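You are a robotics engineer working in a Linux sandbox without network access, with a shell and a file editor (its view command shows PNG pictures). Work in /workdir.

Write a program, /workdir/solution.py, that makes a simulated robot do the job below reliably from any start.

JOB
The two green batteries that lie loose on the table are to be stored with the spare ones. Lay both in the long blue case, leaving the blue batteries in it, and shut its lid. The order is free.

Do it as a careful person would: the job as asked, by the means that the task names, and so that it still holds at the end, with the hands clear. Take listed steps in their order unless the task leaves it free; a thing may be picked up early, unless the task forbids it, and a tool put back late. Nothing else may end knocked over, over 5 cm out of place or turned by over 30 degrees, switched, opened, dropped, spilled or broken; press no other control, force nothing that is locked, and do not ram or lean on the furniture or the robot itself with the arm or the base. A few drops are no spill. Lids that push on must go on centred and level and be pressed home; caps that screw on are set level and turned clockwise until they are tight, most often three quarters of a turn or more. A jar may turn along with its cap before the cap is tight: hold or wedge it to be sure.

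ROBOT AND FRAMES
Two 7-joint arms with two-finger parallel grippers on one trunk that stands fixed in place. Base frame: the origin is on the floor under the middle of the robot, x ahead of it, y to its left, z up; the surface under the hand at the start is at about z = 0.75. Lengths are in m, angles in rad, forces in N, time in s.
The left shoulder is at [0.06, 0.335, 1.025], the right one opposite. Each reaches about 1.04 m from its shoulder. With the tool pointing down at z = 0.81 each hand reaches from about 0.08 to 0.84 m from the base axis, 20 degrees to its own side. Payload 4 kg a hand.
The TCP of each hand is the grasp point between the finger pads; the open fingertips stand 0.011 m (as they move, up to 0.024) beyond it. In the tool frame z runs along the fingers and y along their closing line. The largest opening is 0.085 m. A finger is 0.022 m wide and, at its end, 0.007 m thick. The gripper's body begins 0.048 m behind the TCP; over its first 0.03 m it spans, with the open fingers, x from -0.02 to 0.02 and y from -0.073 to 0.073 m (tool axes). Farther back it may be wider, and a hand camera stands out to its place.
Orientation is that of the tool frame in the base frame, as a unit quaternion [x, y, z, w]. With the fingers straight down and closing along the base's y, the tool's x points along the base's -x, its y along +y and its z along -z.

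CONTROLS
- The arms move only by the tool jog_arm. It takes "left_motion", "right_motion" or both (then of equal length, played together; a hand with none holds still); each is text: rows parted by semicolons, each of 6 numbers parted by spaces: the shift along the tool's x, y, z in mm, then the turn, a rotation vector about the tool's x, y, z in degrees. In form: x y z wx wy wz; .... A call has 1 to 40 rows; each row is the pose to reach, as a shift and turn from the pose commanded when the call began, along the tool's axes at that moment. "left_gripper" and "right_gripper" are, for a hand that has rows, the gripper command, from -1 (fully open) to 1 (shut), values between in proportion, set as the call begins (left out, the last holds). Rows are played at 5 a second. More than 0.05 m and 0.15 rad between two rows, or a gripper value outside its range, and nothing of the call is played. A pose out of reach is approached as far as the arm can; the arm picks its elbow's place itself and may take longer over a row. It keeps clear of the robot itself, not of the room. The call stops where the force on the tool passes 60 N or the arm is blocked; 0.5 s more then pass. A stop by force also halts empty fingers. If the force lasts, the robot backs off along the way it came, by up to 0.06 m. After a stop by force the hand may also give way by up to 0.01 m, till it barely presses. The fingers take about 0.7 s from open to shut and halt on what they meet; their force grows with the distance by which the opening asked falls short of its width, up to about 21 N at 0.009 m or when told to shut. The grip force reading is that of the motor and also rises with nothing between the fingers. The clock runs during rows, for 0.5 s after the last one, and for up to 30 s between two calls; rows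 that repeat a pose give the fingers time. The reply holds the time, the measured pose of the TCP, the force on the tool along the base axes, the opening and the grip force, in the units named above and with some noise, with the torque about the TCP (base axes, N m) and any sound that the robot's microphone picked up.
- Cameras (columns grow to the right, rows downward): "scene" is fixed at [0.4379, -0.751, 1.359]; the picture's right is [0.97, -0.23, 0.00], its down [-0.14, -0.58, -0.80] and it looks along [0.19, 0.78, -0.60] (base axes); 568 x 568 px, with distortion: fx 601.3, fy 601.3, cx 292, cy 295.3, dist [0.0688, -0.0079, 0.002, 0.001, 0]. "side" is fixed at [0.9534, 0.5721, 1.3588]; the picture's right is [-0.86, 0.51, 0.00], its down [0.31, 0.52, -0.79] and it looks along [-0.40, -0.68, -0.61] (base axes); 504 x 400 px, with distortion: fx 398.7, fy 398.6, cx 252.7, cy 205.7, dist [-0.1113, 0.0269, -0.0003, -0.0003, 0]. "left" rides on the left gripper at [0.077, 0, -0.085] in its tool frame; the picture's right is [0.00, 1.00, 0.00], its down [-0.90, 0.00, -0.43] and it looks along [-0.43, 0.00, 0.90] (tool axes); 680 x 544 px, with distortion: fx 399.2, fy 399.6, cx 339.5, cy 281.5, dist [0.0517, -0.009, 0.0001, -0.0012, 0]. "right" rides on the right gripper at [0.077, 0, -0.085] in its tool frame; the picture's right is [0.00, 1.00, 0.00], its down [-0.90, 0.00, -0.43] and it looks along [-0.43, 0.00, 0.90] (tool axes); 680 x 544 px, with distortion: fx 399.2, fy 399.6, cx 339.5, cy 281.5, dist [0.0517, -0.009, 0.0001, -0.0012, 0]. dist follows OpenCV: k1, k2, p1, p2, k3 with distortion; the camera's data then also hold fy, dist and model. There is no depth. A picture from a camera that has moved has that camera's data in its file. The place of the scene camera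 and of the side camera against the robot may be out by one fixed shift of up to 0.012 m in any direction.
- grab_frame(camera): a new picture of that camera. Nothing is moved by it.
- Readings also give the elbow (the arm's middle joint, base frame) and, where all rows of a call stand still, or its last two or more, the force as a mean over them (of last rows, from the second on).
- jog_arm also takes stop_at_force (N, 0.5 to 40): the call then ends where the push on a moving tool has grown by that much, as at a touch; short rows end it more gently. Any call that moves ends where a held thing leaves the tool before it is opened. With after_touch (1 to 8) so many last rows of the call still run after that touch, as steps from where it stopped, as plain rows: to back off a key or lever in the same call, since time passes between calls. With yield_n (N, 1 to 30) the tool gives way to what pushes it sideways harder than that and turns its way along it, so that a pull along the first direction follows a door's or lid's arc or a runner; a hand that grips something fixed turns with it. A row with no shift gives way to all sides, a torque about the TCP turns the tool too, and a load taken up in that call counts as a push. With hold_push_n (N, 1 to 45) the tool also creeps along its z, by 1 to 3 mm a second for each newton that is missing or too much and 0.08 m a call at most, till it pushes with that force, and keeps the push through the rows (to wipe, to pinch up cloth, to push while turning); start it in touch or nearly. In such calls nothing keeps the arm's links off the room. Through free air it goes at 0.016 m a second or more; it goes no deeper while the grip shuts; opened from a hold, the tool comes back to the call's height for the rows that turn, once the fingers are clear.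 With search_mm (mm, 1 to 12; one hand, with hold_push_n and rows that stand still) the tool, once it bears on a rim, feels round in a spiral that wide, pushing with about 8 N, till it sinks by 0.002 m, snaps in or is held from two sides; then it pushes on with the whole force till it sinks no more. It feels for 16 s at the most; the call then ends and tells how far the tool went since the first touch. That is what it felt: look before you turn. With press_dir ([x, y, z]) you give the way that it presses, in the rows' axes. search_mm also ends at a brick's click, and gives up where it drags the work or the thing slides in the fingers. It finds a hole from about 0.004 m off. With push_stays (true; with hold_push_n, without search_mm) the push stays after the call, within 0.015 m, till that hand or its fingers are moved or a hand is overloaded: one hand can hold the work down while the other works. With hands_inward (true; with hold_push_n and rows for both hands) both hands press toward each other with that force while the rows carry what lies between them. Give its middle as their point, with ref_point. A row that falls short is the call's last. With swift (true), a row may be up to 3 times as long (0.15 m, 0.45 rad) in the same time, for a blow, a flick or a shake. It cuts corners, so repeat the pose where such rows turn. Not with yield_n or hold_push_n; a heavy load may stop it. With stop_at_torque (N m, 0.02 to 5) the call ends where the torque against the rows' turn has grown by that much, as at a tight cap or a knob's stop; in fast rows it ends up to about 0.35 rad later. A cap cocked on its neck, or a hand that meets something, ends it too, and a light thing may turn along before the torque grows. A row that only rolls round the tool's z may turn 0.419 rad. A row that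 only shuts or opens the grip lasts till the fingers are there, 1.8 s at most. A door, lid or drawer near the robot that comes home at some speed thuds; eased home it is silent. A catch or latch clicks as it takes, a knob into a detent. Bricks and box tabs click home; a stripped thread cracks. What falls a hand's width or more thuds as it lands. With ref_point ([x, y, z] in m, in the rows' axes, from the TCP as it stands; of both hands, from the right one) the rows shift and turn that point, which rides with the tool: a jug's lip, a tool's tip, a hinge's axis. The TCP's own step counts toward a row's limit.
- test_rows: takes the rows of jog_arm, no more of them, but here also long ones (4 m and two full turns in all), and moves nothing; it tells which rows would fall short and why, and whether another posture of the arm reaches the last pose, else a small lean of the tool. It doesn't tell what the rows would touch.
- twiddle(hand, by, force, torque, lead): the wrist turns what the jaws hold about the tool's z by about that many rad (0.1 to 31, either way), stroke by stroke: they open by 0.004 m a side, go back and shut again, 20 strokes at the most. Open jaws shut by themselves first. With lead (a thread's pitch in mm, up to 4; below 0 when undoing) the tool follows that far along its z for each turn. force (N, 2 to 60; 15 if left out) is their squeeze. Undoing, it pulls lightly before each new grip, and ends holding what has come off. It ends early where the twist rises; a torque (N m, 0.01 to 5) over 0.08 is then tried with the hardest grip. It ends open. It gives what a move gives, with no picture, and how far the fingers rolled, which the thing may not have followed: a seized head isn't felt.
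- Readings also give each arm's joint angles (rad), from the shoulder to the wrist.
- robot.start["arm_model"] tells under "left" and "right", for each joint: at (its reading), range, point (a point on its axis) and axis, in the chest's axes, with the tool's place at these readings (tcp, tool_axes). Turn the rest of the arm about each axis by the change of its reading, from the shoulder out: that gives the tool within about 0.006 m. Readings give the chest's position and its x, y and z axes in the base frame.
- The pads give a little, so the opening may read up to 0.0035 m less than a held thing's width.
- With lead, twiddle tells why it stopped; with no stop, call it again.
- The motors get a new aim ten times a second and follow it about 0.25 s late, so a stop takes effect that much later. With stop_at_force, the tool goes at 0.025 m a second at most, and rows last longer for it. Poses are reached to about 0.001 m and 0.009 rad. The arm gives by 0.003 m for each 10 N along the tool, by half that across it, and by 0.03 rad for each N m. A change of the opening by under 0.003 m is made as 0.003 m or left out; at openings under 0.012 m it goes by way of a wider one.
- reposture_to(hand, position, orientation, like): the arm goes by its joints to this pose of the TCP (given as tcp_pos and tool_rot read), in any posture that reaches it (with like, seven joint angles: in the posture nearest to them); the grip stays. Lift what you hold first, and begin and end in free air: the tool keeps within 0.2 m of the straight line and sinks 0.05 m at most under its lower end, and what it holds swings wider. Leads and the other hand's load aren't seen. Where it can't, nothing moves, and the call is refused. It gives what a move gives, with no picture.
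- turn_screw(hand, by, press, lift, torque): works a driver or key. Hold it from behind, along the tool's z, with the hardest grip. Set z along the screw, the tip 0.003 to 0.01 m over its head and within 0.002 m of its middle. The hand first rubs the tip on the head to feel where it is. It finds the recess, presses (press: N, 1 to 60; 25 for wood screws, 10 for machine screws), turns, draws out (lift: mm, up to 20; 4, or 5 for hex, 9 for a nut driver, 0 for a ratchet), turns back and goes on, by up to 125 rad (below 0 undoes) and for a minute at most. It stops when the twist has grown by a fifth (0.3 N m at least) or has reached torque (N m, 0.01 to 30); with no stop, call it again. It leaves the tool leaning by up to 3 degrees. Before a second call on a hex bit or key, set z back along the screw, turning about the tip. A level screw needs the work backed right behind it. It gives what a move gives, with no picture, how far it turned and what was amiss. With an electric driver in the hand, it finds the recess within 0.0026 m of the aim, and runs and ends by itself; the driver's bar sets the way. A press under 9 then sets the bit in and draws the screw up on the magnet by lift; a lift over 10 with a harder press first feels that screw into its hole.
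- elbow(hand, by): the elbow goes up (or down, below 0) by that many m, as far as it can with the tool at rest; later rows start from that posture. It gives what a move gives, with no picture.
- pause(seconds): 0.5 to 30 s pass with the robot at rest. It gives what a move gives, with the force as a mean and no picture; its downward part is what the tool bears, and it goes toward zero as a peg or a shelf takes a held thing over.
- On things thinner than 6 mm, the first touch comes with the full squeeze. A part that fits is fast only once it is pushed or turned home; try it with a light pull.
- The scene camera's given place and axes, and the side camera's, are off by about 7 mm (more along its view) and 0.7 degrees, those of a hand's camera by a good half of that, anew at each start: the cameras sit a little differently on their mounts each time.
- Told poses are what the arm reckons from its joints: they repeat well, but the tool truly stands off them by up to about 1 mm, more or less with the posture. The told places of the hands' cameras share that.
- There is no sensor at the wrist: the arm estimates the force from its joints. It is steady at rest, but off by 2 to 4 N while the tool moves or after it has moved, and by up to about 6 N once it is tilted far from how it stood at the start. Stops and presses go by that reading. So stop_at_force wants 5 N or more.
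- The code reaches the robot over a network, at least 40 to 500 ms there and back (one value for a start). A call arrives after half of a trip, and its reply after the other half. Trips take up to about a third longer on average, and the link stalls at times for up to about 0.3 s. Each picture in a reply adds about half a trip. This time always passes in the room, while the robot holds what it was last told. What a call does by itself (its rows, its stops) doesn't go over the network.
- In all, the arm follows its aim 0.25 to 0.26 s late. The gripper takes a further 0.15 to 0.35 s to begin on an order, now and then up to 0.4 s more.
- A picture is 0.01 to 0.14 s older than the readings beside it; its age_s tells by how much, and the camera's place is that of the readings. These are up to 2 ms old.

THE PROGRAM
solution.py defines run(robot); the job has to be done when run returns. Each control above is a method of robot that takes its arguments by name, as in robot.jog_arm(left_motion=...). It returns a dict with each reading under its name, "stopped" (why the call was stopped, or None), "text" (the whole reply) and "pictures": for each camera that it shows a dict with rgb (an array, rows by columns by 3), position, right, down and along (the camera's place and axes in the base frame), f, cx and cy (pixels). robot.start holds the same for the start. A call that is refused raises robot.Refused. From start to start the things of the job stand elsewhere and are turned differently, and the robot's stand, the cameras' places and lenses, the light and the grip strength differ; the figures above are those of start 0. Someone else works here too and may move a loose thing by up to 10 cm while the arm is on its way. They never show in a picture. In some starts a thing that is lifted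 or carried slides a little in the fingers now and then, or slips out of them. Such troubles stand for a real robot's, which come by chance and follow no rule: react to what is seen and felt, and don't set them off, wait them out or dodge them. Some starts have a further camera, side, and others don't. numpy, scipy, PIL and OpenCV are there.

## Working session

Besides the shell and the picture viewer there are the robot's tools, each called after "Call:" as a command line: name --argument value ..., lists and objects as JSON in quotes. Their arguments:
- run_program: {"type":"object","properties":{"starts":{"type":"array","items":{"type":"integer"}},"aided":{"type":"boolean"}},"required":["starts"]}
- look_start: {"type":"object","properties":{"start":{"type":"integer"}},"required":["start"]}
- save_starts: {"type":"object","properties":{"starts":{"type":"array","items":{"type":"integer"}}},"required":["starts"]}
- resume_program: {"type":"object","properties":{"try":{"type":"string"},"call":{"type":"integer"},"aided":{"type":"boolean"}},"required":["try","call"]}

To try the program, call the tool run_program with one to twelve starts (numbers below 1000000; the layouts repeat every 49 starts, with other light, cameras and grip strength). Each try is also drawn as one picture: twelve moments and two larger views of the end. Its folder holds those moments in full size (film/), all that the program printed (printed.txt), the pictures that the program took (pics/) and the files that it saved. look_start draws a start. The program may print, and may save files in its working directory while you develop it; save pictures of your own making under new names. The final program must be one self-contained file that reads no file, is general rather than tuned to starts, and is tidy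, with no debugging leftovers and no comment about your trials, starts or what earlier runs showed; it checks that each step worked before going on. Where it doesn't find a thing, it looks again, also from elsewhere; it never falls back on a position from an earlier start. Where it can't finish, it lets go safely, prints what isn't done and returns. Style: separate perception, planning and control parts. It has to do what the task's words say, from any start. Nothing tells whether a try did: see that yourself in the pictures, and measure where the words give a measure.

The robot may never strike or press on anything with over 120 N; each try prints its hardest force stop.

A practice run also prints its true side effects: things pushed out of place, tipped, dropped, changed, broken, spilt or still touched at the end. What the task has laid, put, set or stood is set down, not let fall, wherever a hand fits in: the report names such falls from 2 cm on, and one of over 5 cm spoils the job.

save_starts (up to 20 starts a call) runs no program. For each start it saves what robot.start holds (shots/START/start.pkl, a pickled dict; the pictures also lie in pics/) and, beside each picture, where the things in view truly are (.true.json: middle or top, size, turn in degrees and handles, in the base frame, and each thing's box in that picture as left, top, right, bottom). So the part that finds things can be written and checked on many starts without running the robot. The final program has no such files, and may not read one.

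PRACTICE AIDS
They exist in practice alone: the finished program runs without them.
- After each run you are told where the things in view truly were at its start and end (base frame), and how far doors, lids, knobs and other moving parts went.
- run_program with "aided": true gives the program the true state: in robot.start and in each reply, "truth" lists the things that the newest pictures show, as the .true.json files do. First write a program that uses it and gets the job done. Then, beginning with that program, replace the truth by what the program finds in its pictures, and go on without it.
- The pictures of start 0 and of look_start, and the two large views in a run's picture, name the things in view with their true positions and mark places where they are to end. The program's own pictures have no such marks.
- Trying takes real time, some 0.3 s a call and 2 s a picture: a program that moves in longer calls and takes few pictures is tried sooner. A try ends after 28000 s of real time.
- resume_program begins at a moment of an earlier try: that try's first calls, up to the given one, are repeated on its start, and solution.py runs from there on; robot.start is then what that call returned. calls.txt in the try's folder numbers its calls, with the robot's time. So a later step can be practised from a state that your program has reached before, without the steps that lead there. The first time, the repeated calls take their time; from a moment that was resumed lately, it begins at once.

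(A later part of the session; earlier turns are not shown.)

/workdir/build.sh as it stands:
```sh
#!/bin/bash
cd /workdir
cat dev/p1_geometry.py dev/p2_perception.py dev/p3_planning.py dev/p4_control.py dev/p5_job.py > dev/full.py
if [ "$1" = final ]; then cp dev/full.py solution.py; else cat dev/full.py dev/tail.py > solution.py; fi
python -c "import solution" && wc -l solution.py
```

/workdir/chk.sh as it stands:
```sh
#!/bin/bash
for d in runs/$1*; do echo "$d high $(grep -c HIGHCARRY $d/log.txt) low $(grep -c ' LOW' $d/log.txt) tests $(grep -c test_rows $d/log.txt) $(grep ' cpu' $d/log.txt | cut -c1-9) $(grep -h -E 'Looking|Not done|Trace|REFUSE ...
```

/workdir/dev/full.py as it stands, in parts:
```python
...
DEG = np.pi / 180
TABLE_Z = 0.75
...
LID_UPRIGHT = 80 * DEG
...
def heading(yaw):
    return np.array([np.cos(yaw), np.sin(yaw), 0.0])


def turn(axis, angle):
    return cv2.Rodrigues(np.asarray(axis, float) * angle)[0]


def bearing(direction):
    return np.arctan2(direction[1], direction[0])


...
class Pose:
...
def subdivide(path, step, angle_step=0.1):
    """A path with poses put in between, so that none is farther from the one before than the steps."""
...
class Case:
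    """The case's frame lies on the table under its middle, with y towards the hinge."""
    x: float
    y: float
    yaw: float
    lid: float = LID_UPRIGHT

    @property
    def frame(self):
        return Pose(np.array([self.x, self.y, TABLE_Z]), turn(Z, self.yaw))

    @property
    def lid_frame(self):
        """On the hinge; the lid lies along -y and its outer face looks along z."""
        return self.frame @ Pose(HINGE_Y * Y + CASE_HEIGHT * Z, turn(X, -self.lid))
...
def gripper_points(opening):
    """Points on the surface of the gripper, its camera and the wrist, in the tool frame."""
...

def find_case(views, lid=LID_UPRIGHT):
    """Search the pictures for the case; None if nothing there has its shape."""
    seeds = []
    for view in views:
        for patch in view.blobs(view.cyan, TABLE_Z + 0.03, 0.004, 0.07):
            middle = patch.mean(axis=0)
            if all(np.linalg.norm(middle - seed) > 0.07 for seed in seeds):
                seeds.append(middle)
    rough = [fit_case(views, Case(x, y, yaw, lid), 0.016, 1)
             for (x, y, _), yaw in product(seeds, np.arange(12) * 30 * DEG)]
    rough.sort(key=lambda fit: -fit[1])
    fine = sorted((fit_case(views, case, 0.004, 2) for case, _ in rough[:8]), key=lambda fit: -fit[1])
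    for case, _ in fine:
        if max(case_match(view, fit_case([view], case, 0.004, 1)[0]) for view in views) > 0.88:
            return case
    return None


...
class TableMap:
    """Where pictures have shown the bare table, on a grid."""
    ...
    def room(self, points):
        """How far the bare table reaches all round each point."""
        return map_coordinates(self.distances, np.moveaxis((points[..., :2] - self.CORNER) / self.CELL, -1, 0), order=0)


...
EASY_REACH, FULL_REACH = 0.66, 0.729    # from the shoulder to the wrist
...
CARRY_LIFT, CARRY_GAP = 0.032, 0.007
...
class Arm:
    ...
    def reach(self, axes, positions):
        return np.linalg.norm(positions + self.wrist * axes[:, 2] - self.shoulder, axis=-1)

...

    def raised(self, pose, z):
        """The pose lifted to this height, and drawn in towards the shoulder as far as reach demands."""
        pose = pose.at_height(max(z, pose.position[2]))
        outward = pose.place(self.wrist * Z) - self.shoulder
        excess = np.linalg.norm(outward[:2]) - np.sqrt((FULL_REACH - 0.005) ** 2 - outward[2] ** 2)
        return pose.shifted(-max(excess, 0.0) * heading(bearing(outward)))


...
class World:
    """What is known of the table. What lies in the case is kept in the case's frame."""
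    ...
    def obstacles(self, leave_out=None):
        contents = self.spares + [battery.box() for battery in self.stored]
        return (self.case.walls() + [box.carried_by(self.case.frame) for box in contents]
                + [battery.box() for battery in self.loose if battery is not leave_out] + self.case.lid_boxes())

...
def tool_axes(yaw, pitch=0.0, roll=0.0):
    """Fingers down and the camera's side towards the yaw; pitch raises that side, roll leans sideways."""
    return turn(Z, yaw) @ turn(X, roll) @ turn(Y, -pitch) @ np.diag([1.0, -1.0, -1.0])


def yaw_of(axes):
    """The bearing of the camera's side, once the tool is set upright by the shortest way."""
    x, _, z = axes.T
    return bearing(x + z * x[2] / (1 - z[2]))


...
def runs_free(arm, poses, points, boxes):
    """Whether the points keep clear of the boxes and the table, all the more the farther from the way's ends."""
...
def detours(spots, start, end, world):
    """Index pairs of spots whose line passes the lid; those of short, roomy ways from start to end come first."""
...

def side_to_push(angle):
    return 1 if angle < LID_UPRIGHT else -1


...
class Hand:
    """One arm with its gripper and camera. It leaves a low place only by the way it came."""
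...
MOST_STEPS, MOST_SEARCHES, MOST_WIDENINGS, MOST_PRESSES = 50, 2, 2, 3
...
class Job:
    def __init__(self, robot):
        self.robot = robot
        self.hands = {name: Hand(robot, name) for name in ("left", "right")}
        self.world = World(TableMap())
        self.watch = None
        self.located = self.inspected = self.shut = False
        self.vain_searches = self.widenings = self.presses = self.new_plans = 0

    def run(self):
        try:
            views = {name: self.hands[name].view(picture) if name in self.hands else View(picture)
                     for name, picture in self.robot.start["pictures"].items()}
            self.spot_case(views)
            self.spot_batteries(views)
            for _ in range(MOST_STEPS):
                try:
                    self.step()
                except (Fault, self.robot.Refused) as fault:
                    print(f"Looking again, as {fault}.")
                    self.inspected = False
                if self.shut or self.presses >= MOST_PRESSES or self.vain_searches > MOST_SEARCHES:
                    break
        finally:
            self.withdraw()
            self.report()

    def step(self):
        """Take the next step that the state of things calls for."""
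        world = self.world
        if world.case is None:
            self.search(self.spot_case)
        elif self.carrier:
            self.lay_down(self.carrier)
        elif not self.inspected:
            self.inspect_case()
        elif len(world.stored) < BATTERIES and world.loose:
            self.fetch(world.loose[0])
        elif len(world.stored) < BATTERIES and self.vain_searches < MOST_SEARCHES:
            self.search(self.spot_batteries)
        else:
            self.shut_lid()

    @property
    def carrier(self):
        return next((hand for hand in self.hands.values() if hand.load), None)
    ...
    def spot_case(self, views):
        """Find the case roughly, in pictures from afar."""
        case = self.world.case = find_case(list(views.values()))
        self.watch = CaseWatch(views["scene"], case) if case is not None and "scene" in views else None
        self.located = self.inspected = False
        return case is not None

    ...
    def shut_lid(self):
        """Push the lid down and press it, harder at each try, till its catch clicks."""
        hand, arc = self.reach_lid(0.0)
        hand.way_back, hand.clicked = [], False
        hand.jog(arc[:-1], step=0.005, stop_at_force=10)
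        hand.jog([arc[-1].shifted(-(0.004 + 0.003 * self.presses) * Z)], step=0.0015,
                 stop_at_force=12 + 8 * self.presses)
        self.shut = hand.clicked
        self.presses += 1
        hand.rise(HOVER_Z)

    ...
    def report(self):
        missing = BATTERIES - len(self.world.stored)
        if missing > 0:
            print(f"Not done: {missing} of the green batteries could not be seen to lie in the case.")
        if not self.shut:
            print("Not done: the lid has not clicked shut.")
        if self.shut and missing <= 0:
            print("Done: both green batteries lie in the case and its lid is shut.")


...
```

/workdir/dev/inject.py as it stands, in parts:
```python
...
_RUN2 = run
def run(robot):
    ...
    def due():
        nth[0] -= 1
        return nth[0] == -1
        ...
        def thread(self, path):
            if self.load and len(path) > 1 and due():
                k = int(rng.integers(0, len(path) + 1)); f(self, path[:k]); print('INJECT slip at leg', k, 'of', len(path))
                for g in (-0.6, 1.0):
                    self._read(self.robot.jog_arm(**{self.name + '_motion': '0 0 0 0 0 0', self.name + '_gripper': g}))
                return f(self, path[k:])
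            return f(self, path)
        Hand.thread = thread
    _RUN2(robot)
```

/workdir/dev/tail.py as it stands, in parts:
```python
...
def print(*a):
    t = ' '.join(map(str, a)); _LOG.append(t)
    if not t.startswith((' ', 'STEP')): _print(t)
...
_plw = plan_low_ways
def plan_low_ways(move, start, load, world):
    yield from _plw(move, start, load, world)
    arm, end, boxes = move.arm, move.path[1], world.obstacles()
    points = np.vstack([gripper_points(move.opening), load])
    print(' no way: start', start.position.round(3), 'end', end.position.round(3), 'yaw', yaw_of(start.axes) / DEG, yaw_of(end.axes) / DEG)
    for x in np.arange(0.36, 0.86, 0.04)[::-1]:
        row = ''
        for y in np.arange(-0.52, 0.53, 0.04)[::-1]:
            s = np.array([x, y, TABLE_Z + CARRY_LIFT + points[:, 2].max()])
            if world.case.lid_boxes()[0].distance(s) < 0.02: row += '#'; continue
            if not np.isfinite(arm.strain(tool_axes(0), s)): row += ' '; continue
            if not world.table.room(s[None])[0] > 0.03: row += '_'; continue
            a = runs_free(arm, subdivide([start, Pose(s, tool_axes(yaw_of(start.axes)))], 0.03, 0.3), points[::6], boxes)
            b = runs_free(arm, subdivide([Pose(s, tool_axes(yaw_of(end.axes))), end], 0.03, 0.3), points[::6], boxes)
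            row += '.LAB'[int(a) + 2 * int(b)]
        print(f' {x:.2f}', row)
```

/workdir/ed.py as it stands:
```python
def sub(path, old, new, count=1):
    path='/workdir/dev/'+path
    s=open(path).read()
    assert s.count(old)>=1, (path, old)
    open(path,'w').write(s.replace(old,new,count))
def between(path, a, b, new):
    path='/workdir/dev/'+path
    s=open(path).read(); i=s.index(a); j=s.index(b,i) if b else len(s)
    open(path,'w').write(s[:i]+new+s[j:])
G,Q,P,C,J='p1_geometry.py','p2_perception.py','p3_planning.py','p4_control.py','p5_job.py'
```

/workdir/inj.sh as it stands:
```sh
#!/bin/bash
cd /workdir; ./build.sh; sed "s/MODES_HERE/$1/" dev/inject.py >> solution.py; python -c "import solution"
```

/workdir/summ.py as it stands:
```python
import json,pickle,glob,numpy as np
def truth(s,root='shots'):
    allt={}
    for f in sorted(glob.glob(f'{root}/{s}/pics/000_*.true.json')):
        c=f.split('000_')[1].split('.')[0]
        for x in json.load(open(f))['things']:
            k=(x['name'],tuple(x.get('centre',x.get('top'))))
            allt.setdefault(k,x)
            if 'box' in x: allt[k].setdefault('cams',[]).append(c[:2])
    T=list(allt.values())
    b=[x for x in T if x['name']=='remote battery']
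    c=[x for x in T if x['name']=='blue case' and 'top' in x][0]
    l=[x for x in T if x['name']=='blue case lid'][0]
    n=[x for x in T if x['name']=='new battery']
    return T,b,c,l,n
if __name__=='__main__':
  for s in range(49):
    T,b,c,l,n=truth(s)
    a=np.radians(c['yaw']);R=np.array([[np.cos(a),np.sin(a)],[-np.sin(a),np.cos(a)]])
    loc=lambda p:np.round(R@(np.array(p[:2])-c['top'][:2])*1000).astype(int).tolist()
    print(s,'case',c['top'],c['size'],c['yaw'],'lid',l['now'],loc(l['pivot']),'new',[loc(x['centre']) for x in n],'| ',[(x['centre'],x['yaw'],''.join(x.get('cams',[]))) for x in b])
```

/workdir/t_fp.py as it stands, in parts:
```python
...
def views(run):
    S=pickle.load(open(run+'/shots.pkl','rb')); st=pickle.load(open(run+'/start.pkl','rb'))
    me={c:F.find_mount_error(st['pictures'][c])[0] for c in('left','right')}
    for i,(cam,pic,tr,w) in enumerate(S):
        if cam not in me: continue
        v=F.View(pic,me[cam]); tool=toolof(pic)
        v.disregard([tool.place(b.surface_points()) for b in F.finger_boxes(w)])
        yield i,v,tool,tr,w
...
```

```bash
cd /workdir && ./chk.sh 017; grep -A14 "no way" runs/017_start2050/log.txt | cut -c1-150; grep -A14 "no way" runs/017_start201*/log.txt | cut -d: -f2- | cut -c1-150 | head -60
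```

```text
runs/017_start2010 high 1 low 3 tests 4  cpu 23.4 Looking again, as the battery has slipped out of the fingers.|
runs/017_start2011 high 0 low 4 tests 4  cpu 33.5 Looking again, as the battery has slipped out of the fingers.|
runs/017_start2012 high 0 low 3 tests 3  cpu 31.6 Looking again, as the battery has slipped out of the fingers.|
runs/017_start2013 high 0 low 3 tests 3  cpu 77.4 Looking again, as the battery has slipped out of the fingers.|
runs/017_start2014 high 0 low 4 tests 4  cpu 20.4 Looking again, as the battery has slipped out of the fingers.|
runs/017_start2015 high 0 low 3 tests 3  cpu 14.1 Looking again, as the battery has slipped out of the fingers.|
runs/017_start2016 high 0 low 4 tests 4  cpu 15.4 Looking again, as the battery has slipped out of the fingers.|
runs/017_start2017 high 0 low 3 tests 4  cpu 11.1 Looking again, as the battery has slipped out of the fingers.|
runs/017_start2018 high 0 low 3 tests 3  cpu 33.3 Looking again, as the battery has slipped out of the fingers.|
runs/017_start2050 high 2 low 0 tests 0  cpu 16.8 
 no way: start [0.794 0.007 0.803] end [0.607 0.082 0.808] yaw -12.474951856478297 -71.18399585485382
 0.84                            
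 0.80                            
 0.76  _AAAAAAAA #               
 0.72 AAAAAAAAAA_#.              
 0.68 AAAAAAAAAA__#.L            
 0.64 AAAAAAAAAA__#.LL           
 0.60 AAAAAAAAAAA_#..LL          
 0.56 AAAAAAAAAAA__#.LLL         
 0.52 AAAAAAAAAAAAA..LLLL        
 0.48 ____________________       
 0.44 _____________________      
 0.40 _____________________      
 0.36 ______________________     
 home_in left cost 0.7 goal [0.6071 0.0819 0.7796] tilt 10 reach 0.568 HIGHCARRY
--
 no way: start [ 0.73  -0.308  0.801] end [0.602 0.058 0.808] yaw -32.74316133658452 -71.18399585485382
 0.84                            
 0.80                            
 0.76  _AAAAAAAA #               
 0.72 AAAAAAAAAA_#.              
 0.68 AAAAAAAAAA__#LL            
 0.64 AAAAAAAAAA__#.LL           
 0.60 AAAAAAAAAAA_#.LLL          
 0.56 AAAAAAAAAAA__#LLLL         
 0.52 AAAAAAAAAAAAA.LLLLL        
 0.48 ____________________       
 0.44 _____________________      
 0.40 _____________________      
 0.36 ______________________     
 home_in left cost 1.4 goal [0.6023 0.0585 0.7801] tilt 30 reach 0.509 HIGHCARRY
 no way: start [0.506 0.116 0.802] end [ 0.578 -0.04   0.806] yaw 59.52832838559556 94.99605166744098
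runs/017_start2010/log.txt- 0.84                            
runs/017_start2010/log.txt- 0.80                            
runs/017_start2010/log.txt- 0.76                  AAAA_____ 
runs/017_start2010/log.txt- 0.72               AAAAAAA______
runs/017_start2010/log.txt- 0.68             LLAAAAAAAAAA___
runs/017_start2010/log.txt- 0.64            LL#__AAAAAAAAAAA
runs/017_start2010/log.txt- 0.60           LLL#__AAAAAAAAAAA
runs/017_start2010/log.txt- 0.56          LLLL#__AAAAAAA__AA
runs/017_start2010/log.txt- 0.52         LLLLL##_AAAAAAA__AA
runs/017_start2010/log.txt- 0.48        LLLLLL##_AAAAAAAAAAA
runs/017_start2010/log.txt- 0.44       LLLLLLL.#_AAAAAAAAAAA
runs/017_start2010/log.txt- 0.40       _____________________
runs/017_start2010/log.txt- 0.36      ______________________
runs/017_start2010/log.txt- home_in right cost 1.6 goal [ 0.578  -0.0404  0.7784] tilt 30 reach 0.549 HIGHCARRY
```

```bash
cd /workdir && cat > /tmp/e1.py <<'EOF'
from ed import *
sub(P, '''    def raised(self, pose, z):''', '''    def standing(self, position, yaw):
        """The tool at this position, as near to upright as reach allows; None if it would have to lean far."""
        sideways = np.cross(heading(bearing(position - self.shoulder)), Z)
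        poses = (Pose(position, turn(sideways, lean * DEG) @ tool_axes(yaw)) for lean in (0, 8, 16, 24, 32))
        return next((pose for pose in poses if self.reach(pose.axes, position) < FULL_REACH - 0.015), None)

    def raised(self, pose, z):''')
between(P, "def plan_low_ways(", "def side_to_push(", '''def plan_low_ways(move, start, load, world):
    """Ways to just above the goal of a move that keep the load so low that it can't fall far, the best first.

    Each leads by two bare spots, between which the tool stands up and turns either way round."""
    arm, end, boxes = move.arm, move.path[1], world.obstacles()
    points = np.vstack([gripper_points(move.opening), load])
    spots = np.array(list(product(np.arange(0.36, 0.97, 0.04), np.arange(-0.48, 0.49, 0.04),
                                  [TABLE_Z + CARRY_LIFT + points[:, 2].max()])))
    spots = np.array([spot for spot in spots[world.table.room(spots) > 0.03] if arm.standing(spot, 0.0)])
    pairs = detours(spots.reshape(-1, 3), start.position, end.position, world)

    def roughly_free(way):
        return runs_free(arm, subdivide(way, 0.03, 0.3), points[::6], boxes)

    def first_way(yaws):
        leaves = cache(lambda index: roughly_free([start, arm.standing(spots[index], yaws[0])]))
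        arrives = cache(lambda index: roughly_free([arm.standing(spots[index], yaws[-1]), end]))
        ways = ([start, *map(arm.standing, np.linspace(spots[a], spots[b], 3), yaws), end]
                for a, b in pairs if leaves(a) and arrives(b))
        return next((way[1:] for way in islice(ways, 100)
                     if roughly_free(way) and runs_free(arm, subdivide(way, 0.008), points, boxes)), None)

    first = yaw_of(start.axes)
    short = (yaw_of(end.axes) - first + np.pi) % (2 * np.pi) - np.pi
    swings = (short, short - np.copysign(2 * np.pi, short))
    return filter(None, (first_way(first + swing * np.array(shares))
                         for shares in ((0, 0.5, 1), (0.25, 0.5, 0.75)) for swing in swings))


''')
EOF
python /tmp/e1.py && ./build.sh && timeout 560 python t_plan.py "[19,44,62,68,69,93,41,90]" all
```

```text
1696 solution.py
19 OK OPEN r c0.3 t24 | S10 [r c0.4 t10] [r c2.1 t20] [8 0] y90 d4 low1 0.25m 141d 0.1s | S20 [l c0.6 t20] [l c5.0 t31] [56 -4] y90 d7 low1 0.53m 99d 0.2s | push r c0.3 t24
44 OK E0 [r c0.0 t0] [r c0.9 t0] [ 40 -16] y0 d1 low1 0.76m 215d 2.4s | E39 [l c0.7 t39] [l c1.5 t10] [40  8] y0 d0 low1 0.44m 157d 0.2s | push l c0.0 t0
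62 OK E39 [l c0.8 t39] [l c1.0 t0] [ 44 -20] y180 d1 HIGH4 0.2s | E54 [l c2.1 t54] [l c2.3 t0] [44  0] y180 d1 low1 0.36m 58d 0.1s | push l c0.0 t0
68 OK OPEN r c0.3 t24 | E15 [l c0.1 t15] [l c5.3 t22] [ 48 -16] y180 d6 low2 0.56m 345d 0.3s | S-10 [r c0.5 t10] [r c3.4 t30] [8 0] y90 d6 low2 0.25m 287d 0.2s | push r c0.3 t24
69 OK S47 [l c3.6 t47] [l c2.5 t47] [4 0] y45 d1 low1 0.50m 134d 0.2s | S39 [r c1.6 t39] [r c1.8 t40] [60  0] y60 d2 HIGH4 0.2s | push l c0.7 t34
93 OK E28 [l c0.4 t28] [l c0.7 t10] [ 40 -16] y180 d0 low1 0.43m 110d 0.2s | E15 [r c0.1 t15] [r c1.4 t30] [28 16] y180 d2 low1 0.80m 91d 0.7s | push l c0.0 t0
41 OK E0 [r c0.1 t0] [r c1.0 t0] [ 44 -16] y0 d1 low1 0.57m 39d 0.3s | E28 [l c0.4 t28] [l c1.3 t30] [44  8] y180 d1 low1 0.47m 93d 1.0s | push r c0.1 t12
90 OK E28 [l c0.4 t28] [l c0.7 t10] [ 28 -16] y180 d0 low1 0.42m 85d 0.5s | E28 [r c0.4 t28] [r c2.3 t20] [20  8] y15 d2 low1 0.59m 204d 0.3s | push r c0.1 t12
{'carries': 16, 'low': 14, 'end': 11, 'relay': 0, 'opened': 2, 'cpu': 7.13983154296875, 'length': np.float64(6.913460274367852), 'turn': np.float64(35.908053025337054)}
```

```bash
cd /workdir && cat > /tmp/e1.py <<'EOF'
from ed import *
sub(J, "        self.located = self.inspected = self.shut = False\n", "        self.located = self.inspected = self.latched = self.finished = False\n")
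sub(J, "                if self.shut or self.presses >= MOST_PRESSES or self.vain_searches > MOST_SEARCHES:\n", "                if self.finished or self.vain_searches > MOST_SEARCHES:\n")
sub(J, '''        else:
            self.shut_lid()

''', '''        elif not self.shut and self.presses < MOST_PRESSES:
            self.shut_lid()
        else:
            self.finished = True

    @property
    def shut(self):
        """Whether the catch was heard to take and the lid is seen to be down."""
        return self.latched and self.world.case is not None and self.world.case.lid < 15 * DEG

''')
sub(J, "case = self.world.case = find_case(list(views.values()))", "case = self.world.case = find_case(list(views.values()), 0.0 if self.presses else LID_UPRIGHT)")
sub(J, '''        self.shut = hand.clicked
        self.presses += 1
''', '''        self.latched = self.latched or hand.clicked
        self.presses += 1
''')
sub(J, 'print("Not done: the lid has not clicked shut.")', 'print("Not done: the lid could not be heard and seen to be shut.")')
sub(Q, "def find_case(views, lid=LID_UPRIGHT):", "def find_case(views, lid):")
sub(G, "    lid: float = LID_UPRIGHT\n", "    lid: float\n")
EOF
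python /tmp/e1.py
sed -i 's/Case(\*c\[.top.\]\[:2\],c\[.yaw.\]\*DEG)/Case(*c["top"][:2],c["yaw"]*DEG,LID_UPRIGHT)/' t_plan.py
python - <<'EOF'
s=open('/workdir/dev/inject.py').read()
s=s.replace("    _RUN2(robot)","""    if mode == 'soft':
        f = Hand.jog; nth[0] = 0
        def jog(self, path, opening=None, step=0.03, stop_at_force=None):
            if step == 0.0015 and due(): print('INJECT no press'); return True
            return f(self, path, opening, step, stop_at_force)
        Hand.jog = jog
    _RUN2(robot)""")
open('/workdir/dev/inject.py','w').write(s)
EOF
./inj.sh "['soft','none']"; python - <<'EOF'
import sys; sys.path.insert(0,'/workdir')
import numpy as np, full_dummy if False else None
EOF
cd dev && python - <<'EOF'
from full import *
w=World(TableMap(),Case(0.6,0,0,1.4))
print(detours(np.zeros((0,3)),np.ones(3),np.ones(3),w))
EOF
```

```text
1703 solution.py
[]  File "<stdin>", line 2
    import numpy as np, full_dummy if False else None
                                   ^^
SyntaxError: invalid syntax
```

Call:
run_program --starts '[2099,2019,2020,2021,2022,2023,2024,2025,2026,2027]'

```text
start 2099: the program ran to its end; ended at 232 s after 102 calls; force stops 0; side effects: none; picture: runs/018_start2099/film.png
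truly, at the start (base frame, m): remote battery middle [0.737, -0.312, 0.757], turned -122.0 degrees; blue case top [0.641, 0.078, 0.754], turned -161.0 degrees; remote battery middle [0.797, 0.006, 0.757], turned -103.0 degrees; blue case lid middle [0.653, 0.044, 0.809], turned to 79.9 degrees (shut 0.0, open 95.0); blue case middle [0.641, 0.078, 0.76], turned -161.0 degrees; new battery middle [0.697, 0.119, 0.761], turned -159.0 degrees; new battery middle [0.7, 0.103, 0.761], turned -162.0 degrees; new battery middle [0.7, 0.085, 0.761], turned 23.0 degrees
truly, at the end (base frame, m): remote battery middle [0.621, 0.067, 0.761], turned -146.0 degrees; blue case top [0.641, 0.078, 0.754], turned -161.0 degrees; remote battery middle [0.598, 0.083, 0.761], turned -162.0 degrees; blue case lid middle [0.641, 0.079, 0.775], turned to -0.0 degrees (shut 0.0, open 95.0)
truly, parts that move: blue case lid turns from 0 (shut) to 95 (open) degrees: 79.9 at the start, -0 to 79.9 on the way, -0 at the end; pink case lid turns from 0 (shut) to 95 (open) degrees: -0 at the start, -0 to -0 on the way, -0 at the end; test button slides from 0 (shut) to 3 (open) mm: -0 at the start, -0 to -0 on the way, -0 at the end
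mode soft [0]
INJECT no press
Done: both green batteries lie in the case and its lid is shut.

start 2019: the program ran to its end; ended at 180 s after 100 calls; force stops 0; side effects: none; picture: runs/018_start2019/film.png
truly, at the start (base frame, m): remote battery middle [0.752, 0.004, 0.757], turned -65.0 degrees; blue case top [0.651, 0.041, 0.754], turned 70.0 degrees; remote battery middle [0.77, 0.155, 0.757], turned -18.0 degrees; blue case lid middle [0.617, 0.054, 0.809], turned to 79.9 degrees (shut 0.0, open 95.0); new battery middle [0.633, -0.021, 0.761], turned 69.0 degrees; new battery middle [0.647, -0.028, 0.761], turned 72.0 degrees; new battery middle [0.619, -0.009, 0.761], turned -106.0 degrees; blue case middle [0.651, 0.041, 0.76], turned 70.0 degrees
truly, at the end (base frame, m): remote battery middle [0.684, 0.068, 0.761], turned 70.0 degrees; blue case top [0.651, 0.041, 0.754], turned 70.0 degrees; remote battery middle [0.668, 0.074, 0.761], turned 70.0 degrees; blue case lid middle [0.652, 0.041, 0.775], turned to -0.0 degrees (shut 0.0, open 95.0)
truly, parts that move: blue case lid turns from 0 (shut) to 95 (open) degrees: 79.9 at the start, -0 to 79.9 on the way, -0 at the end; pink case lid turns from 0 (shut) to 95 (open) degrees: -0 at the start, -0 to -0 on the way, -0 at the end
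mode none [1]
Done: both green batteries lie in the case and its lid is shut.

start 2020: the program ran to its end; ended at 170 s after 82 calls; force stops 0; side effects: none; picture: runs/018_start2020/film.png
truly, at the start (base frame, m): remote battery middle [0.635, -0.331, 0.757], turned -73.0 degrees; blue case top [0.761, -0.162, 0.754], turned 130.0 degrees; remote battery middle [0.786, 0.214, 0.757], turned -128.0 degrees; blue case lid middle [0.733, -0.185, 0.809], turned to 79.9 degrees (shut 0.0, open 95.0); blue case middle [0.761, -0.162, 0.76], turned 130.0 degrees; new battery middle [0.788, -0.215, 0.761], turned -46.0 degrees; new battery middle [0.805, -0.209, 0.761], turned 129.0 degrees
truly, at the end (base frame, m): remote battery middle [0.726, -0.111, 0.761], turned -141.0 degrees; blue case top [0.76, -0.159, 0.754], turned 129.0 degrees; remote battery middle [0.765, -0.16, 0.761], turned 54.0 degrees; blue case lid middle [0.76, -0.158, 0.775], turned to -0.0 degrees (shut 0.0, open 95.0)
truly, parts that move: blue case lid turns from 0 (shut) to 95 (open) degrees: 79.9 at the start, -0 to 79.9 on the way, -0 at the end; pink case lid turns from 0 (shut) to 95 (open) degrees: -0 at the start, -0 to -0 on the way, -0 at the end; tester cradle spring slides from 0 (shut) to 6 (open) mm: -0 at the start, -0 to -0 on the way, -0 at the end; test button slides from 0 (shut) to 3 (open) mm: -0 at the start, -0 to -0 on the way, -0 at the end
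mode none [1]
Done: both green batteries lie in the case and its lid is shut.

start 2021: the program ran to its end; ended at 222 s after 87 calls; force stops 0; side effects: none; picture: runs/018_start2021/film.png
truly, at the start (base frame, m): remote battery middle [0.744, -0.197, 0.757], turned -39.0 degrees; blue case top [0.588, 0.099, 0.754], turned -106.0 degrees; remote battery middle [0.747, 0.183, 0.757], turned 42.0 degrees; blue case lid middle [0.623, 0.089, 0.809], turned to 79.9 degrees (shut 0.0, open 95.0); new battery middle [0.587, 0.168, 0.761], turned -104.0 degrees; new battery middle [0.601, 0.162, 0.761], turned -107.0 degrees; new battery middle [0.616, 0.151, 0.761], turned 78.0 degrees; blue case middle [0.588, 0.099, 0.76], turned -106.0 degrees
truly, at the end (base frame, m): remote battery middle [0.594, 0.076, 0.761], turned -105.0 degrees; blue case top [0.588, 0.099, 0.754], turned -106.0 degrees; remote battery middle [0.566, 0.08, 0.761], turned 74.0 degrees; blue case lid middle [0.587, 0.099, 0.775], turned to -0.0 degrees (shut 0.0, open 95.0)
truly, parts that move: blue case lid turns from 0 (shut) to 95 (open) degrees: 79.9 at the start, -0 to 79.9 on the way, -0 at the end; pink case lid turns from 0 (shut) to 95 (open) degrees: -0 at the start, -0 to -0 on the way, -0 at the end; test button slides from 0 (shut) to 3 (open) mm: -0 at the start, -0 to -0 on the way, -0 at the end
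mode none [1]
Done: both green batteries lie in the case and its lid is shut.

start 2022: the program ran to its end; ended at 160 s after 77 calls; force stops 0; side effects: none; picture: runs/018_start2022/film.png
truly, at the start (base frame, m): remote battery middle [0.873, -0.134, 0.757], turned 85.0 degrees; blue case top [0.651, 0.122, 0.754], turned 77.0 degrees; remote battery middle [0.917, 0.164, 0.757], turned 62.0 degrees; blue case lid middle [0.616, 0.13, 0.809], turned to 79.9 degrees (shut 0.0, open 95.0); blue case middle [0.651, 0.122, 0.76], turned 77.0 degrees; new battery middle [0.626, 0.068, 0.761], turned -99.0 degrees; new battery middle [0.641, 0.059, 0.761], turned 76.0 degrees; new battery middle [0.656, 0.053, 0.761], turned 79.0 degrees
truly, at the end (base frame, m): remote battery middle [0.682, 0.157, 0.761], turned -103.0 degrees; blue case top [0.652, 0.122, 0.754], turned 77.0 degrees; remote battery middle [0.651, 0.146, 0.761], turned 92.0 degrees; blue case lid middle [0.652, 0.121, 0.775], turned to -0.0 degrees (shut 0.0, open 95.0)
truly, parts that move: blue case lid turns from 0 (shut) to 95 (open) degrees: 79.9 at the start, -0 to 79.9 on the way, -0 at the end; pink case lid turns from 0 (shut) to 95 (open) degrees: -0 at the start, -0 to -0 on the way, -0 at the end; test button slides from 0 (shut) to 3 (open) mm: -0 at the start, -0 to -0 on the way, -0 at the end; tester cradle spring slides from 0 (shut) to 6 (open) mm: -0 at the start, -0 to -0 on the way, -0 at the end; tester needle turns from -50 (shut) to 50 (open) degrees: -50 at the start, -50 to -50 on the way, -50 at the end; reverse button slides from 0 (shut) to 2 (open) mm: -0 at the start, -0 to -0 on the way, -0 at the end; forward button slides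 from 0 (shut) to 2 (open) mm: -0 at the start, -0 to -0 on the way, -0 at the end
mode none [1]
Done: both green batteries lie in the case and its lid is shut.

start 2023: the program ran to its end; ended at 163 s after 81 calls; force stops 0; side effects: none; picture: runs/018_start2023/film.png
truly, at the start (base frame, m): remote battery middle [0.831, -0.139, 0.757], turned -149.0 degrees; blue case top [0.671, 0.043, 0.754], turned -64.0 degrees; remote battery middle [0.817, 0.088, 0.757], turned -64.0 degrees; blue case lid middle [0.703, 0.059, 0.809], turned to 79.9 degrees (shut 0.0, open 95.0); new battery middle [0.624, 0.093, 0.761], turned -62.0 degrees; blue case middle [0.671, 0.043, 0.76], turned -64.0 degrees; new battery middle [0.639, 0.099, 0.761], turned -65.0 degrees; new battery middle [0.657, 0.101, 0.761], turned 120.0 degrees
truly, at the end (base frame, m): remote battery middle [0.7, -0.012, 0.761], turned -154.0 degrees; blue case top [0.671, 0.043, 0.754], turned -64.0 degrees; remote battery middle [0.675, 0.034, 0.761], turned 26.0 degrees; blue case lid middle [0.67, 0.043, 0.775], turned to -0.0 degrees (shut 0.0, open 95.0)
truly, parts that move: blue case lid turns from 0 (shut) to 95 (open) degrees: 79.9 at the start, -0 to 79.9 on the way, -0 at the end; pink case lid turns from 0 (shut) to 95 (open) degrees: -0 at the start, -0 to -0 on the way, -0 at the end
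mode none [0]
Done: both green batteries lie in the case and its lid is shut.

start 2024: the program ran to its end; ended at 233 s after 123 calls; force stops 0; side effects: none; picture: runs/018_start2024/film.png
truly, at the start (base frame, m): remote battery middle [0.711, -0.051, 0.757], turned 165.0 degrees; blue case top [0.879, 0.226, 0.754], turned 30.0 degrees; remote battery middle [0.55, 0.33, 0.757], turned 52.0 degrees; blue case lid middle [0.861, 0.257, 0.809], turned to 79.9 degrees (shut 0.0, open 95.0)
truly, at the end (base frame, m): remote battery middle [0.952, 0.257, 0.761], turned -90.0 degrees; blue case top [0.88, 0.226, 0.754], turned 30.0 degrees; remote battery middle [0.885, 0.239, 0.761], turned 123.0 degrees; blue case lid middle [0.88, 0.225, 0.775], turned to -0.0 degrees (shut 0.0, open 95.0)
truly, parts that move: blue case lid turns from 0 (shut) to 95 (open) degrees: 79.9 at the start, -0 to 88.9 on the way, -0 at the end; pink case lid turns from 0 (shut) to 95 (open) degrees: -0 at the start, -0 to -0 on the way, -0 at the end; reverse button slides from 0 (shut) to 2 (open) mm: -0 at the start, -0 to -0 on the way, -0 at the end; forward button slides from 0 (shut) to 2 (open) mm: -0 at the start, -0 to -0 on the way, -0 at the end; clear case lid turns from 0 (shut) to 95 (open) degrees: -0 at the start, -0 to -0 on the way, -0 at the end; tester cradle spring slides from 0 (shut) to 6 (open) mm: -0 at the start, -0 to -0 on the way, -0 at the end; test button slides from 0 (shut) to 3 (open) mm: -0 at the start, -0 to -0 on the way, -0 at the end
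mode soft [0]
INJECT no press
Done: both green batteries lie in the case and its lid is shut.

start 2025: the program ran to its end; ended at 168 s after 91 calls; force stops 0; side effects: none; picture: runs/018_start2025/film.png
truly, at the start (base frame, m): remote battery middle [0.643, -0.163, 0.757], turned 10.0 degrees; blue case top [0.797, 0.113, 0.754], turned 178.0 degrees; remote battery middle [0.642, -0.047, 0.757], turned 161.0 degrees; blue case lid middle [0.796, 0.077, 0.809], turned to 79.9 degrees (shut 0.0, open 95.0); blue case middle [0.797, 0.113, 0.76], turned 178.0 degrees; new battery middle [0.855, 0.098, 0.761], turned 2.0 degrees; new battery middle [0.864, 0.131, 0.761], turned -180.0 degrees; new battery middle [0.861, 0.115, 0.761], turned 177.0 degrees
truly, at the end (base frame, m): remote battery middle [0.761, 0.126, 0.761], turned -1.0 degrees; blue case top [0.797, 0.113, 0.754], turned 178.0 degrees; remote battery middle [0.753, 0.1, 0.761], turned 178.0 degrees; blue case lid middle [0.797, 0.114, 0.775], turned to -0.0 degrees (shut 0.0, open 95.0)
truly, parts that move: blue case lid turns from 0 (shut) to 95 (open) degrees: 79.9 at the start, -0 to 79.9 on the way, -0 at the end; pink case lid turns from 0 (shut) to 95 (open) degrees: -0 at the start, -0 to -0 on the way, -0 at the end
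mode soft [1]
INJECT no press
Done: both green batteries lie in the case and its lid is shut.

start 2026: the program ran to its end; ended at 167 s after 77 calls; force stops 0; side effects: none; picture: runs/018_start2026/film.png
truly, at the start (base frame, m): remote battery middle [0.868, -0.178, 0.757], turned 56.0 degrees; blue case top [0.67, -0.171, 0.754], turned -97.0 degrees; remote battery middle [0.787, -0.005, 0.757], turned -91.0 degrees; blue case lid middle [0.706, -0.175, 0.809], turned to 79.9 degrees (shut 0.0, open 95.0); new battery middle [0.658, -0.103, 0.761], turned -95.0 degrees; new battery middle [0.673, -0.107, 0.761], turned -98.0 degrees; new battery middle [0.69, -0.115, 0.761], turned 87.0 degrees; blue case middle [0.67, -0.171, 0.76], turned -97.0 degrees
truly, at the end (base frame, m): remote battery middle [0.651, -0.2, 0.761], turned 84.0 degrees; blue case top [0.67, -0.171, 0.754], turned -97.0 degrees; remote battery middle [0.675, -0.207, 0.761], turned -97.0 degrees; blue case lid middle [0.669, -0.171, 0.775], turned to -0.0 degrees (shut 0.0, open 95.0)
truly, parts that move: blue case lid turns from 0 (shut) to 95 (open) degrees: 79.9 at the start, -0 to 79.9 on the way, -0 at the end; pink case lid turns from 0 (shut) to 95 (open) degrees: -0 at the start, -0 to -0 on the way, -0 at the end; tester cradle spring slides from 0 (shut) to 6 (open) mm: -0 at the start, -0 to -0 on the way, -0 at the end
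mode none [1]
Done: both green batteries lie in the case and its lid is shut.

start 2027: the program ran to its end; ended at 179 s after 95 calls; force stops 0; side effects: none; picture: runs/018_start2027/film.png
truly, at the start (base frame, m): remote battery middle [0.668, -0.276, 0.757], turned -177.0 degrees; blue case top [0.722, 0.072, 0.754], turned -159.0 degrees; remote battery middle [0.748, 0.189, 0.757], turned -59.0 degrees; blue case lid middle [0.735, 0.038, 0.809], turned to 79.9 degrees (shut 0.0, open 95.0); blue case middle [0.722, 0.072, 0.76], turned -159.0 degrees; new battery middle [0.776, 0.115, 0.761], turned -157.0 degrees; new battery middle [0.78, 0.099, 0.761], turned -160.0 degrees; new battery middle [0.781, 0.081, 0.761], turned 25.0 degrees
truly, at the end (base frame, m): remote battery middle [0.699, 0.054, 0.761], turned -158.0 degrees; blue case top [0.722, 0.072, 0.754], turned -159.0 degrees; remote battery middle [0.691, 0.076, 0.761], turned -158.0 degrees; blue case lid middle [0.722, 0.073, 0.775], turned to -0.0 degrees (shut 0.0, open 95.0)
truly, parts that move: blue case lid turns from 0 (shut) to 95 (open) degrees: 79.9 at the start, -0 to 79.9 on the way, -0 at the end; pink case lid turns from 0 (shut) to 95 (open) degrees: -0 at the start, -0 to -0 on the way, -0 at the end
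mode soft [0]
INJECT no press
Done: both green batteries lie in the case and its lid is shut.
```

```bash
cd /workdir && ./chk.sh 018; for d in runs/018*; do echo $d $(grep note_case $d/log.txt | tail -1) $(grep -A0 "find_case" $d/log.txt | wc -l); done; n=$(grep -n INJECT runs/018_start2024/log.txt | cut -d: -f1); sed -n "$((n-2)),\$p" runs/018_start2024/log.txt | cut -c1-200; cat t_cls.py | head -30
```

```text
runs/018_start2019 high 0 low 3 tests 3  cpu 22.1 
runs/018_start2020 high 0 low 2 tests 3  cpu 9.94 
runs/018_start2021 high 0 low 2 tests 2  cpu 12.1 
runs/018_start2022 high 0 low 2 tests 2  cpu 8.04 
runs/018_start2023 high 0 low 2 tests 2  cpu 8.30 
runs/018_start2024 high 0 low 4 tests 6  cpu 23.7 
runs/018_start2025 high 0 low 2 tests 2  cpu 10.0 
runs/018_start2026 high 0 low 2 tests 2  cpu 7.75 
runs/018_start2027 high 0 low 2 tests 2  cpu 11.2 
runs/018_start2099 high 0 low 2 tests 2  cpu 13.5 
runs/018_start2019 note_case 0.6527 0.0398 y69.3 lid -0.7 m0.98 1
runs/018_start2020 note_case 0.7606 -0.1595 y129.3 lid 2.1 m0.99 1
runs/018_start2021 note_case 0.5867 0.1004 y254.6 lid -0.7 m0.98 1
runs/018_start2022 note_case 0.6523 0.1218 y77.4 lid -1.5 m0.99 1
runs/018_start2023 note_case 0.6720 0.0434 y-63.7 lid -0.7 m0.98 1
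runs/018_start2024 note_case 0.8794 0.2251 y30.3 lid -0.2 m0.99 1
runs/018_start2025 note_case 0.7962 0.1134 y178.3 lid -0.4 m0.99 1
runs/018_start2026 note_case 0.6706 -0.1719 y263.2 lid -1.5 m0.99 1
runs/018_start2027 note_case 0.7226 0.0719 y201.4 lid -0.7 m0.98 1
runs/018_start2099 note_case 0.6409 0.0767 y199.0 lid 0.7 m0.98 1
  #103 t197.2 jog_ l [0.8363, 0.2907, 0.8584] F[-4.4, -1.3, -0.9] w0.0 q[0.1, 0.9, 0.0, 1.2, 0.0, 0.4, -0.1]  
  #104 t204.6 jog_ l [0.8923, 0.2091, 0.8105] F[-3.6, -1.7, 0.3] w0.0 q[0.2, 1.1, 0.1, 0.8, 0.0, 0.6, -0.2]  
INJECT no press
  #105 t205.9 jog_ l [0.8924, 0.2095, 0.8989] F[-4.9, -1.2, -1.7] w0.0 q[0.2, 1.1, 0.1, 0.8, 0.0, 0.7, -0.2]  
STEP stored 2 loose [] inspected False carrier None
  #106 t208.0 jog_ l [0.8268, 0.1979, 0.8999] F[-3.0, -0.7, -0.1] w0.0852 q[0.2, 0.9, 0.0, 1.0, 0.2, 0.7, 0.3]  
  #107 shot 29 left 
 note_case 0.8789 0.2254 y30.1 lid 4.8 m0.99
STEP stored 2 loose [] inspected True carrier None
 plan_push: left cost 0.6 goal [0.8853 0.2068 0.8228] tilt 34 reach 0.666 (0.1s)
 home_in left cost 0.6 goal [0.8853 0.2068 0.8228] tilt 34 reach 0.666 
  #108 t209.7 jog_ l [0.8266, 0.1984, 0.9502] F[-4.8, -1.3, -1.1] w0.0852 q[0.2, 0.9, 0.0, 1.0, 0.2, 0.8, 0.3]  
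  #109 t212.2 repo l [0.8576, 0.2069, 0.9503] F[-5.1, -2.5, -0.5] w0.0852 q[0.2, 0.9, 0.0, 0.9, 0.1, 0.7, -0.3]  
  #110 t213.4 jog_ l [0.8586, 0.2066, 0.9006] F[-2.7, -1.7, 0.0] w0.0053 q[0.2, 1.0, 0.0, 1.0, 0.1, 0.6, -0.3]  
  #111 shot 30 left 
 note_case 0.8789 0.2249 y30.3 lid 4.8 m0.98
  #112 t214.7 jog_ l [0.8579, 0.2058, 0.9001] F[-3.6, -2.5, -0.8] w0.0 q[0.2, 1.0, 0.0, 1.0, 0.1, 0.6, -0.3]  
  #113 t216.2 jog_ l [0.8856, 0.2064, 0.8509] F[-4.0, -1.5, -0.6] w0.0 q[0.2, 1.1, 0.0, 0.9, 0.1, 0.6, -0.3]  
  #114 shot 31 left 
 note_case 0.8794 0.2249 y30.3 lid 4.8 m1.00
  #115 t219.5 jog_ l [0.8859, 0.2061, 0.8227] F[-4.1, -2.0, 0.6] w0.0 q[0.2, 1.1, 0.0, 0.9, 0.1, 0.6, -0.3]  
  #116 t221.1 jog_ l [0.8931, 0.2096, 0.8084] F[-3.6, -1.6, -1.6] w0.0 q[0.2, 1.2, 0.0, 0.8, 0.1, 0.6, -0.3]  
  #117 t223.6 jog_ l [0.8942, 0.2086, 0.8025] F[-6.4, -0.3, 6.6] w0.0 q[0.2, 1.2, 0.0, 0.8, 0.1, 0.6, -0.3]  {'heard': 'click'}
  #118 t225.1 jog_ l [0.8941, 0.2087, 0.9005] F[-4.9, -2.2, -0.8] w0.0 q[0.2, 1.1, 0.0, 0.7, 0.1, 0.8, -0.2]  
STEP stored 2 loose [] inspected False carrier None
  #119 t226.7 jog_ l [0.8479, 0.2244, 0.9004] F[-1.7, -1.4, 0.7] w0.0852 q[0.2, 1.0, -0.0, 0.8, 0.1, 0.9, -0.2]  
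  #120 shot 32 left 
 note_case 0.8794 0.2251 y30.3 lid -0.2 m0.99
STEP stored 2 loose [] inspected True carrier None
  #121 t228.2 jog_ l [0.8478, 0.2248, 0.9499] F[-3.0, -1.6, -0.7] w0.0852 q[0.2, 1.0, -0.0, 0.7, 0.1, 1.1, -0.2]  
  #122 t232.2 repo l [0.3197, 0.4599, 1.0552] F[1.9, -1.2, -0.4] w0.0852 q[-0.4, -0.0, 0.0, 1.9, 0.0, 1.3, 0.5]  
  #123 t233.1 jog_ l [0.3197, 0.4598, 1.0551] F[1.8, -1.3, -0.4] w0.0852 q[-0.4, -0.0, 0.0, 1.9, 0.0, 1.3, 0.5]  
Done: both green batteries lie in the case and its lid is shut.
 cpu 23.739451695
import pickle,sys,numpy as np,cv2
sys.path.insert(0,'dev')
import full as F
def load(run,i):
    S=pickle.load(open(run+'/shots.pkl','rb')); st=pickle.load(open(run+'/start.pkl','rb'))
    cam,pic,tr,w=S[i]
    if cam not in ('left','right'): return F.View(pic),None,tr,w
    v=F.View(pic,F.find_mount_error(st['pictures'][cam])[0])
    tool=F.Pose(np.array(pic['position']),np.column_stack([pic['right'],pic['down'],pic['along']]))@F.Pose(F.CAMERA_POSITION,F.CAMERA_AXES).inverse()
    v.disregard([tool.place(b.surface_points()) for b in F.finger_boxes(w)])
    return v,tool,tr,w
if __name__=='__main__':
    rows=[]
    for a in sys.argv[1:]:
        run,i=a.split(':'); v=load('runs/'+run,int(i))[0]
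        im=(255*(v.rgb/255.)**0.75).astype(np.uint8)
        c=(v.wood[...,None]*[160,110,40]+v.cyan[...,None]*[0,220,220]+v.green[...,None]*[0,255,0]+v.blue[...,None]*[0,0,255]+v.pale[...,None]*[230,230,230]).clip(0,255).astype(np.uint8)
        r=np.hstack([cv2.resize(im,(425,340),interpolation=cv2.INTER_AREA),cv2.resize(c,(425,340),interpolation=cv2.INTER_AREA)]); cv2.putText(r,a,(5,20),0,0.6,(255,0,0),2); rows.append(r)
    if len(rows)%2: rows.append(rows[0]*0)
    cv2.imwrite('pics/m.png',np.vstack([np.hstack(rows[i:i+2]) for i in range(0,len(rows),2)])[...,::-1])
```

```bash
cd /workdir && cat > endsheet.py <<'EOF'
import sys,glob,pickle,cv2,numpy as np,os
tiles=[]
for d in sorted(glob.glob('runs/'+sys.argv[1]+'*')):
    fs=sorted(f for f in glob.glob(d+'/pics/*.png') if f.endswith(('left.png','right.png')))
    im=cv2.imread(fs[-1]); im=(255*(im/255.)**0.8).astype(np.uint8)
    im=cv2.resize(im[60:500,90:590],(375,330),interpolation=cv2.INTER_AREA); cv2.putText(im,d.split('_')[-1],(5,20),0,0.6,(0,0,255),2); tiles.append(im)
while len(tiles)%4: tiles.append(tiles[0]*0)
cv2.imwrite('pics/end.png',np.vstack([np.hstack(tiles[i:i+4]) for i in range(0,len(tiles),4)]))
EOF
ls runs/018_start2020 runs/018_start2020/pics | head -30; python endsheet.py 018
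```

```text
runs/018_start2020:
calls.txt
film
film.png
log.txt
pics
printed.txt
shots.pkl
solution.py
start.pkl

runs/018_start2020/pics:
000_left.json
000_left.png
000_right.json
000_right.png
000_scene.json
000_scene.png
000_side.json
000_side.png
007_right.json
007_right.png
008_scene.json
008_scene.png
013_right.json
013_right.png
016_right.json
016_right.png
022_right.json
022_right.png
```

View /workdir/pics/end.png

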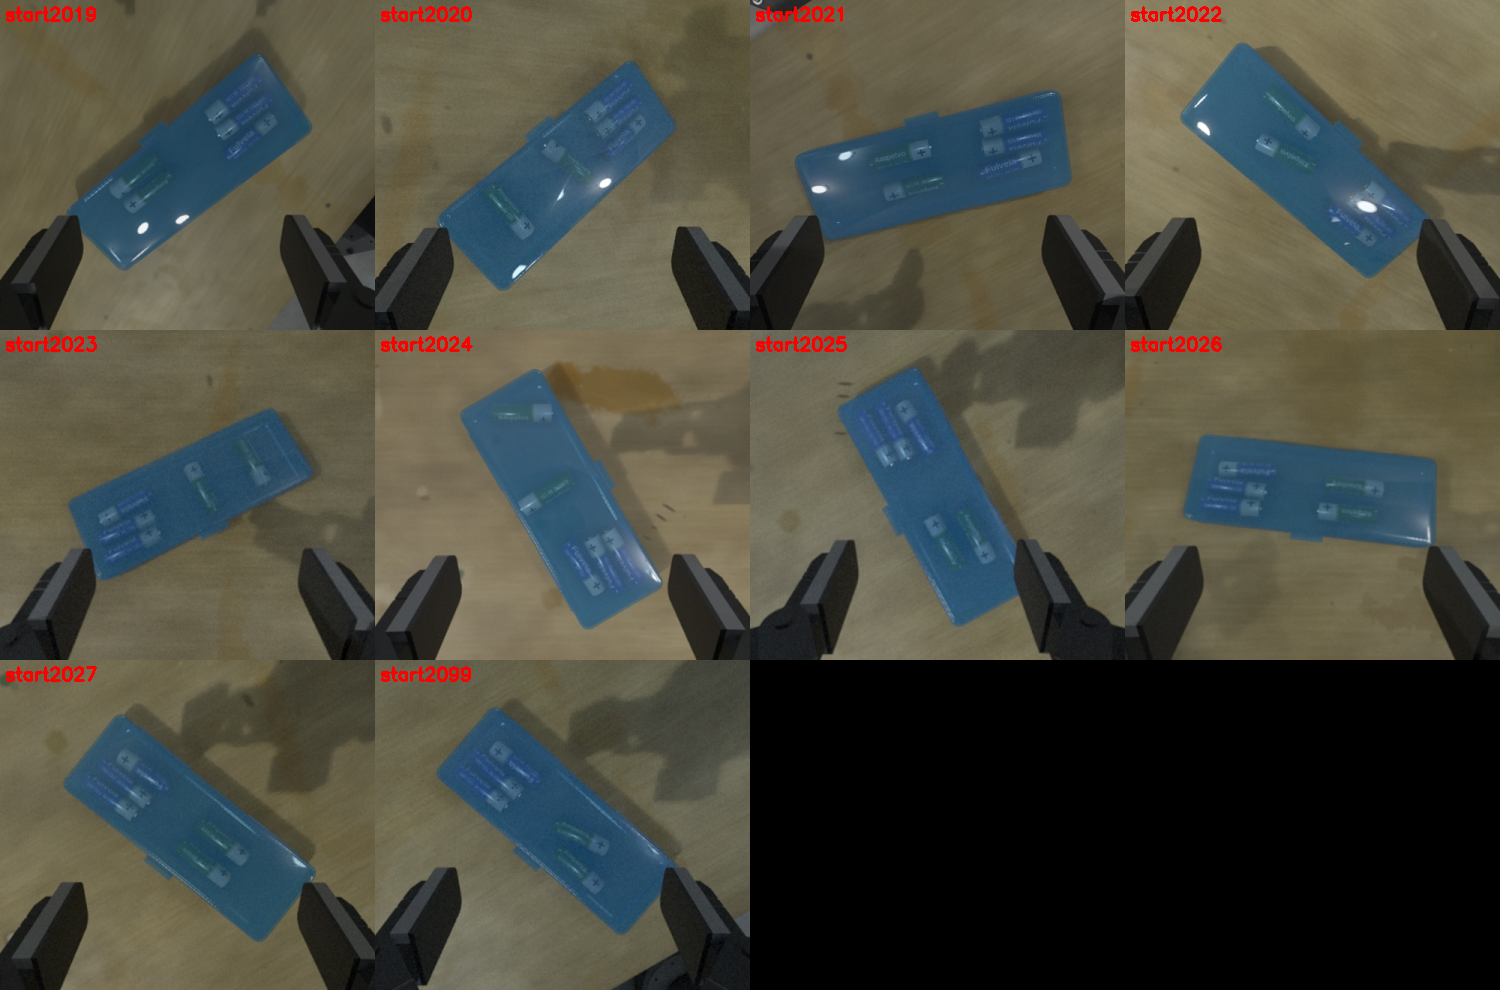

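```bash
cd /workdir && ./build.sh
```

```text
1703 solution.py
```

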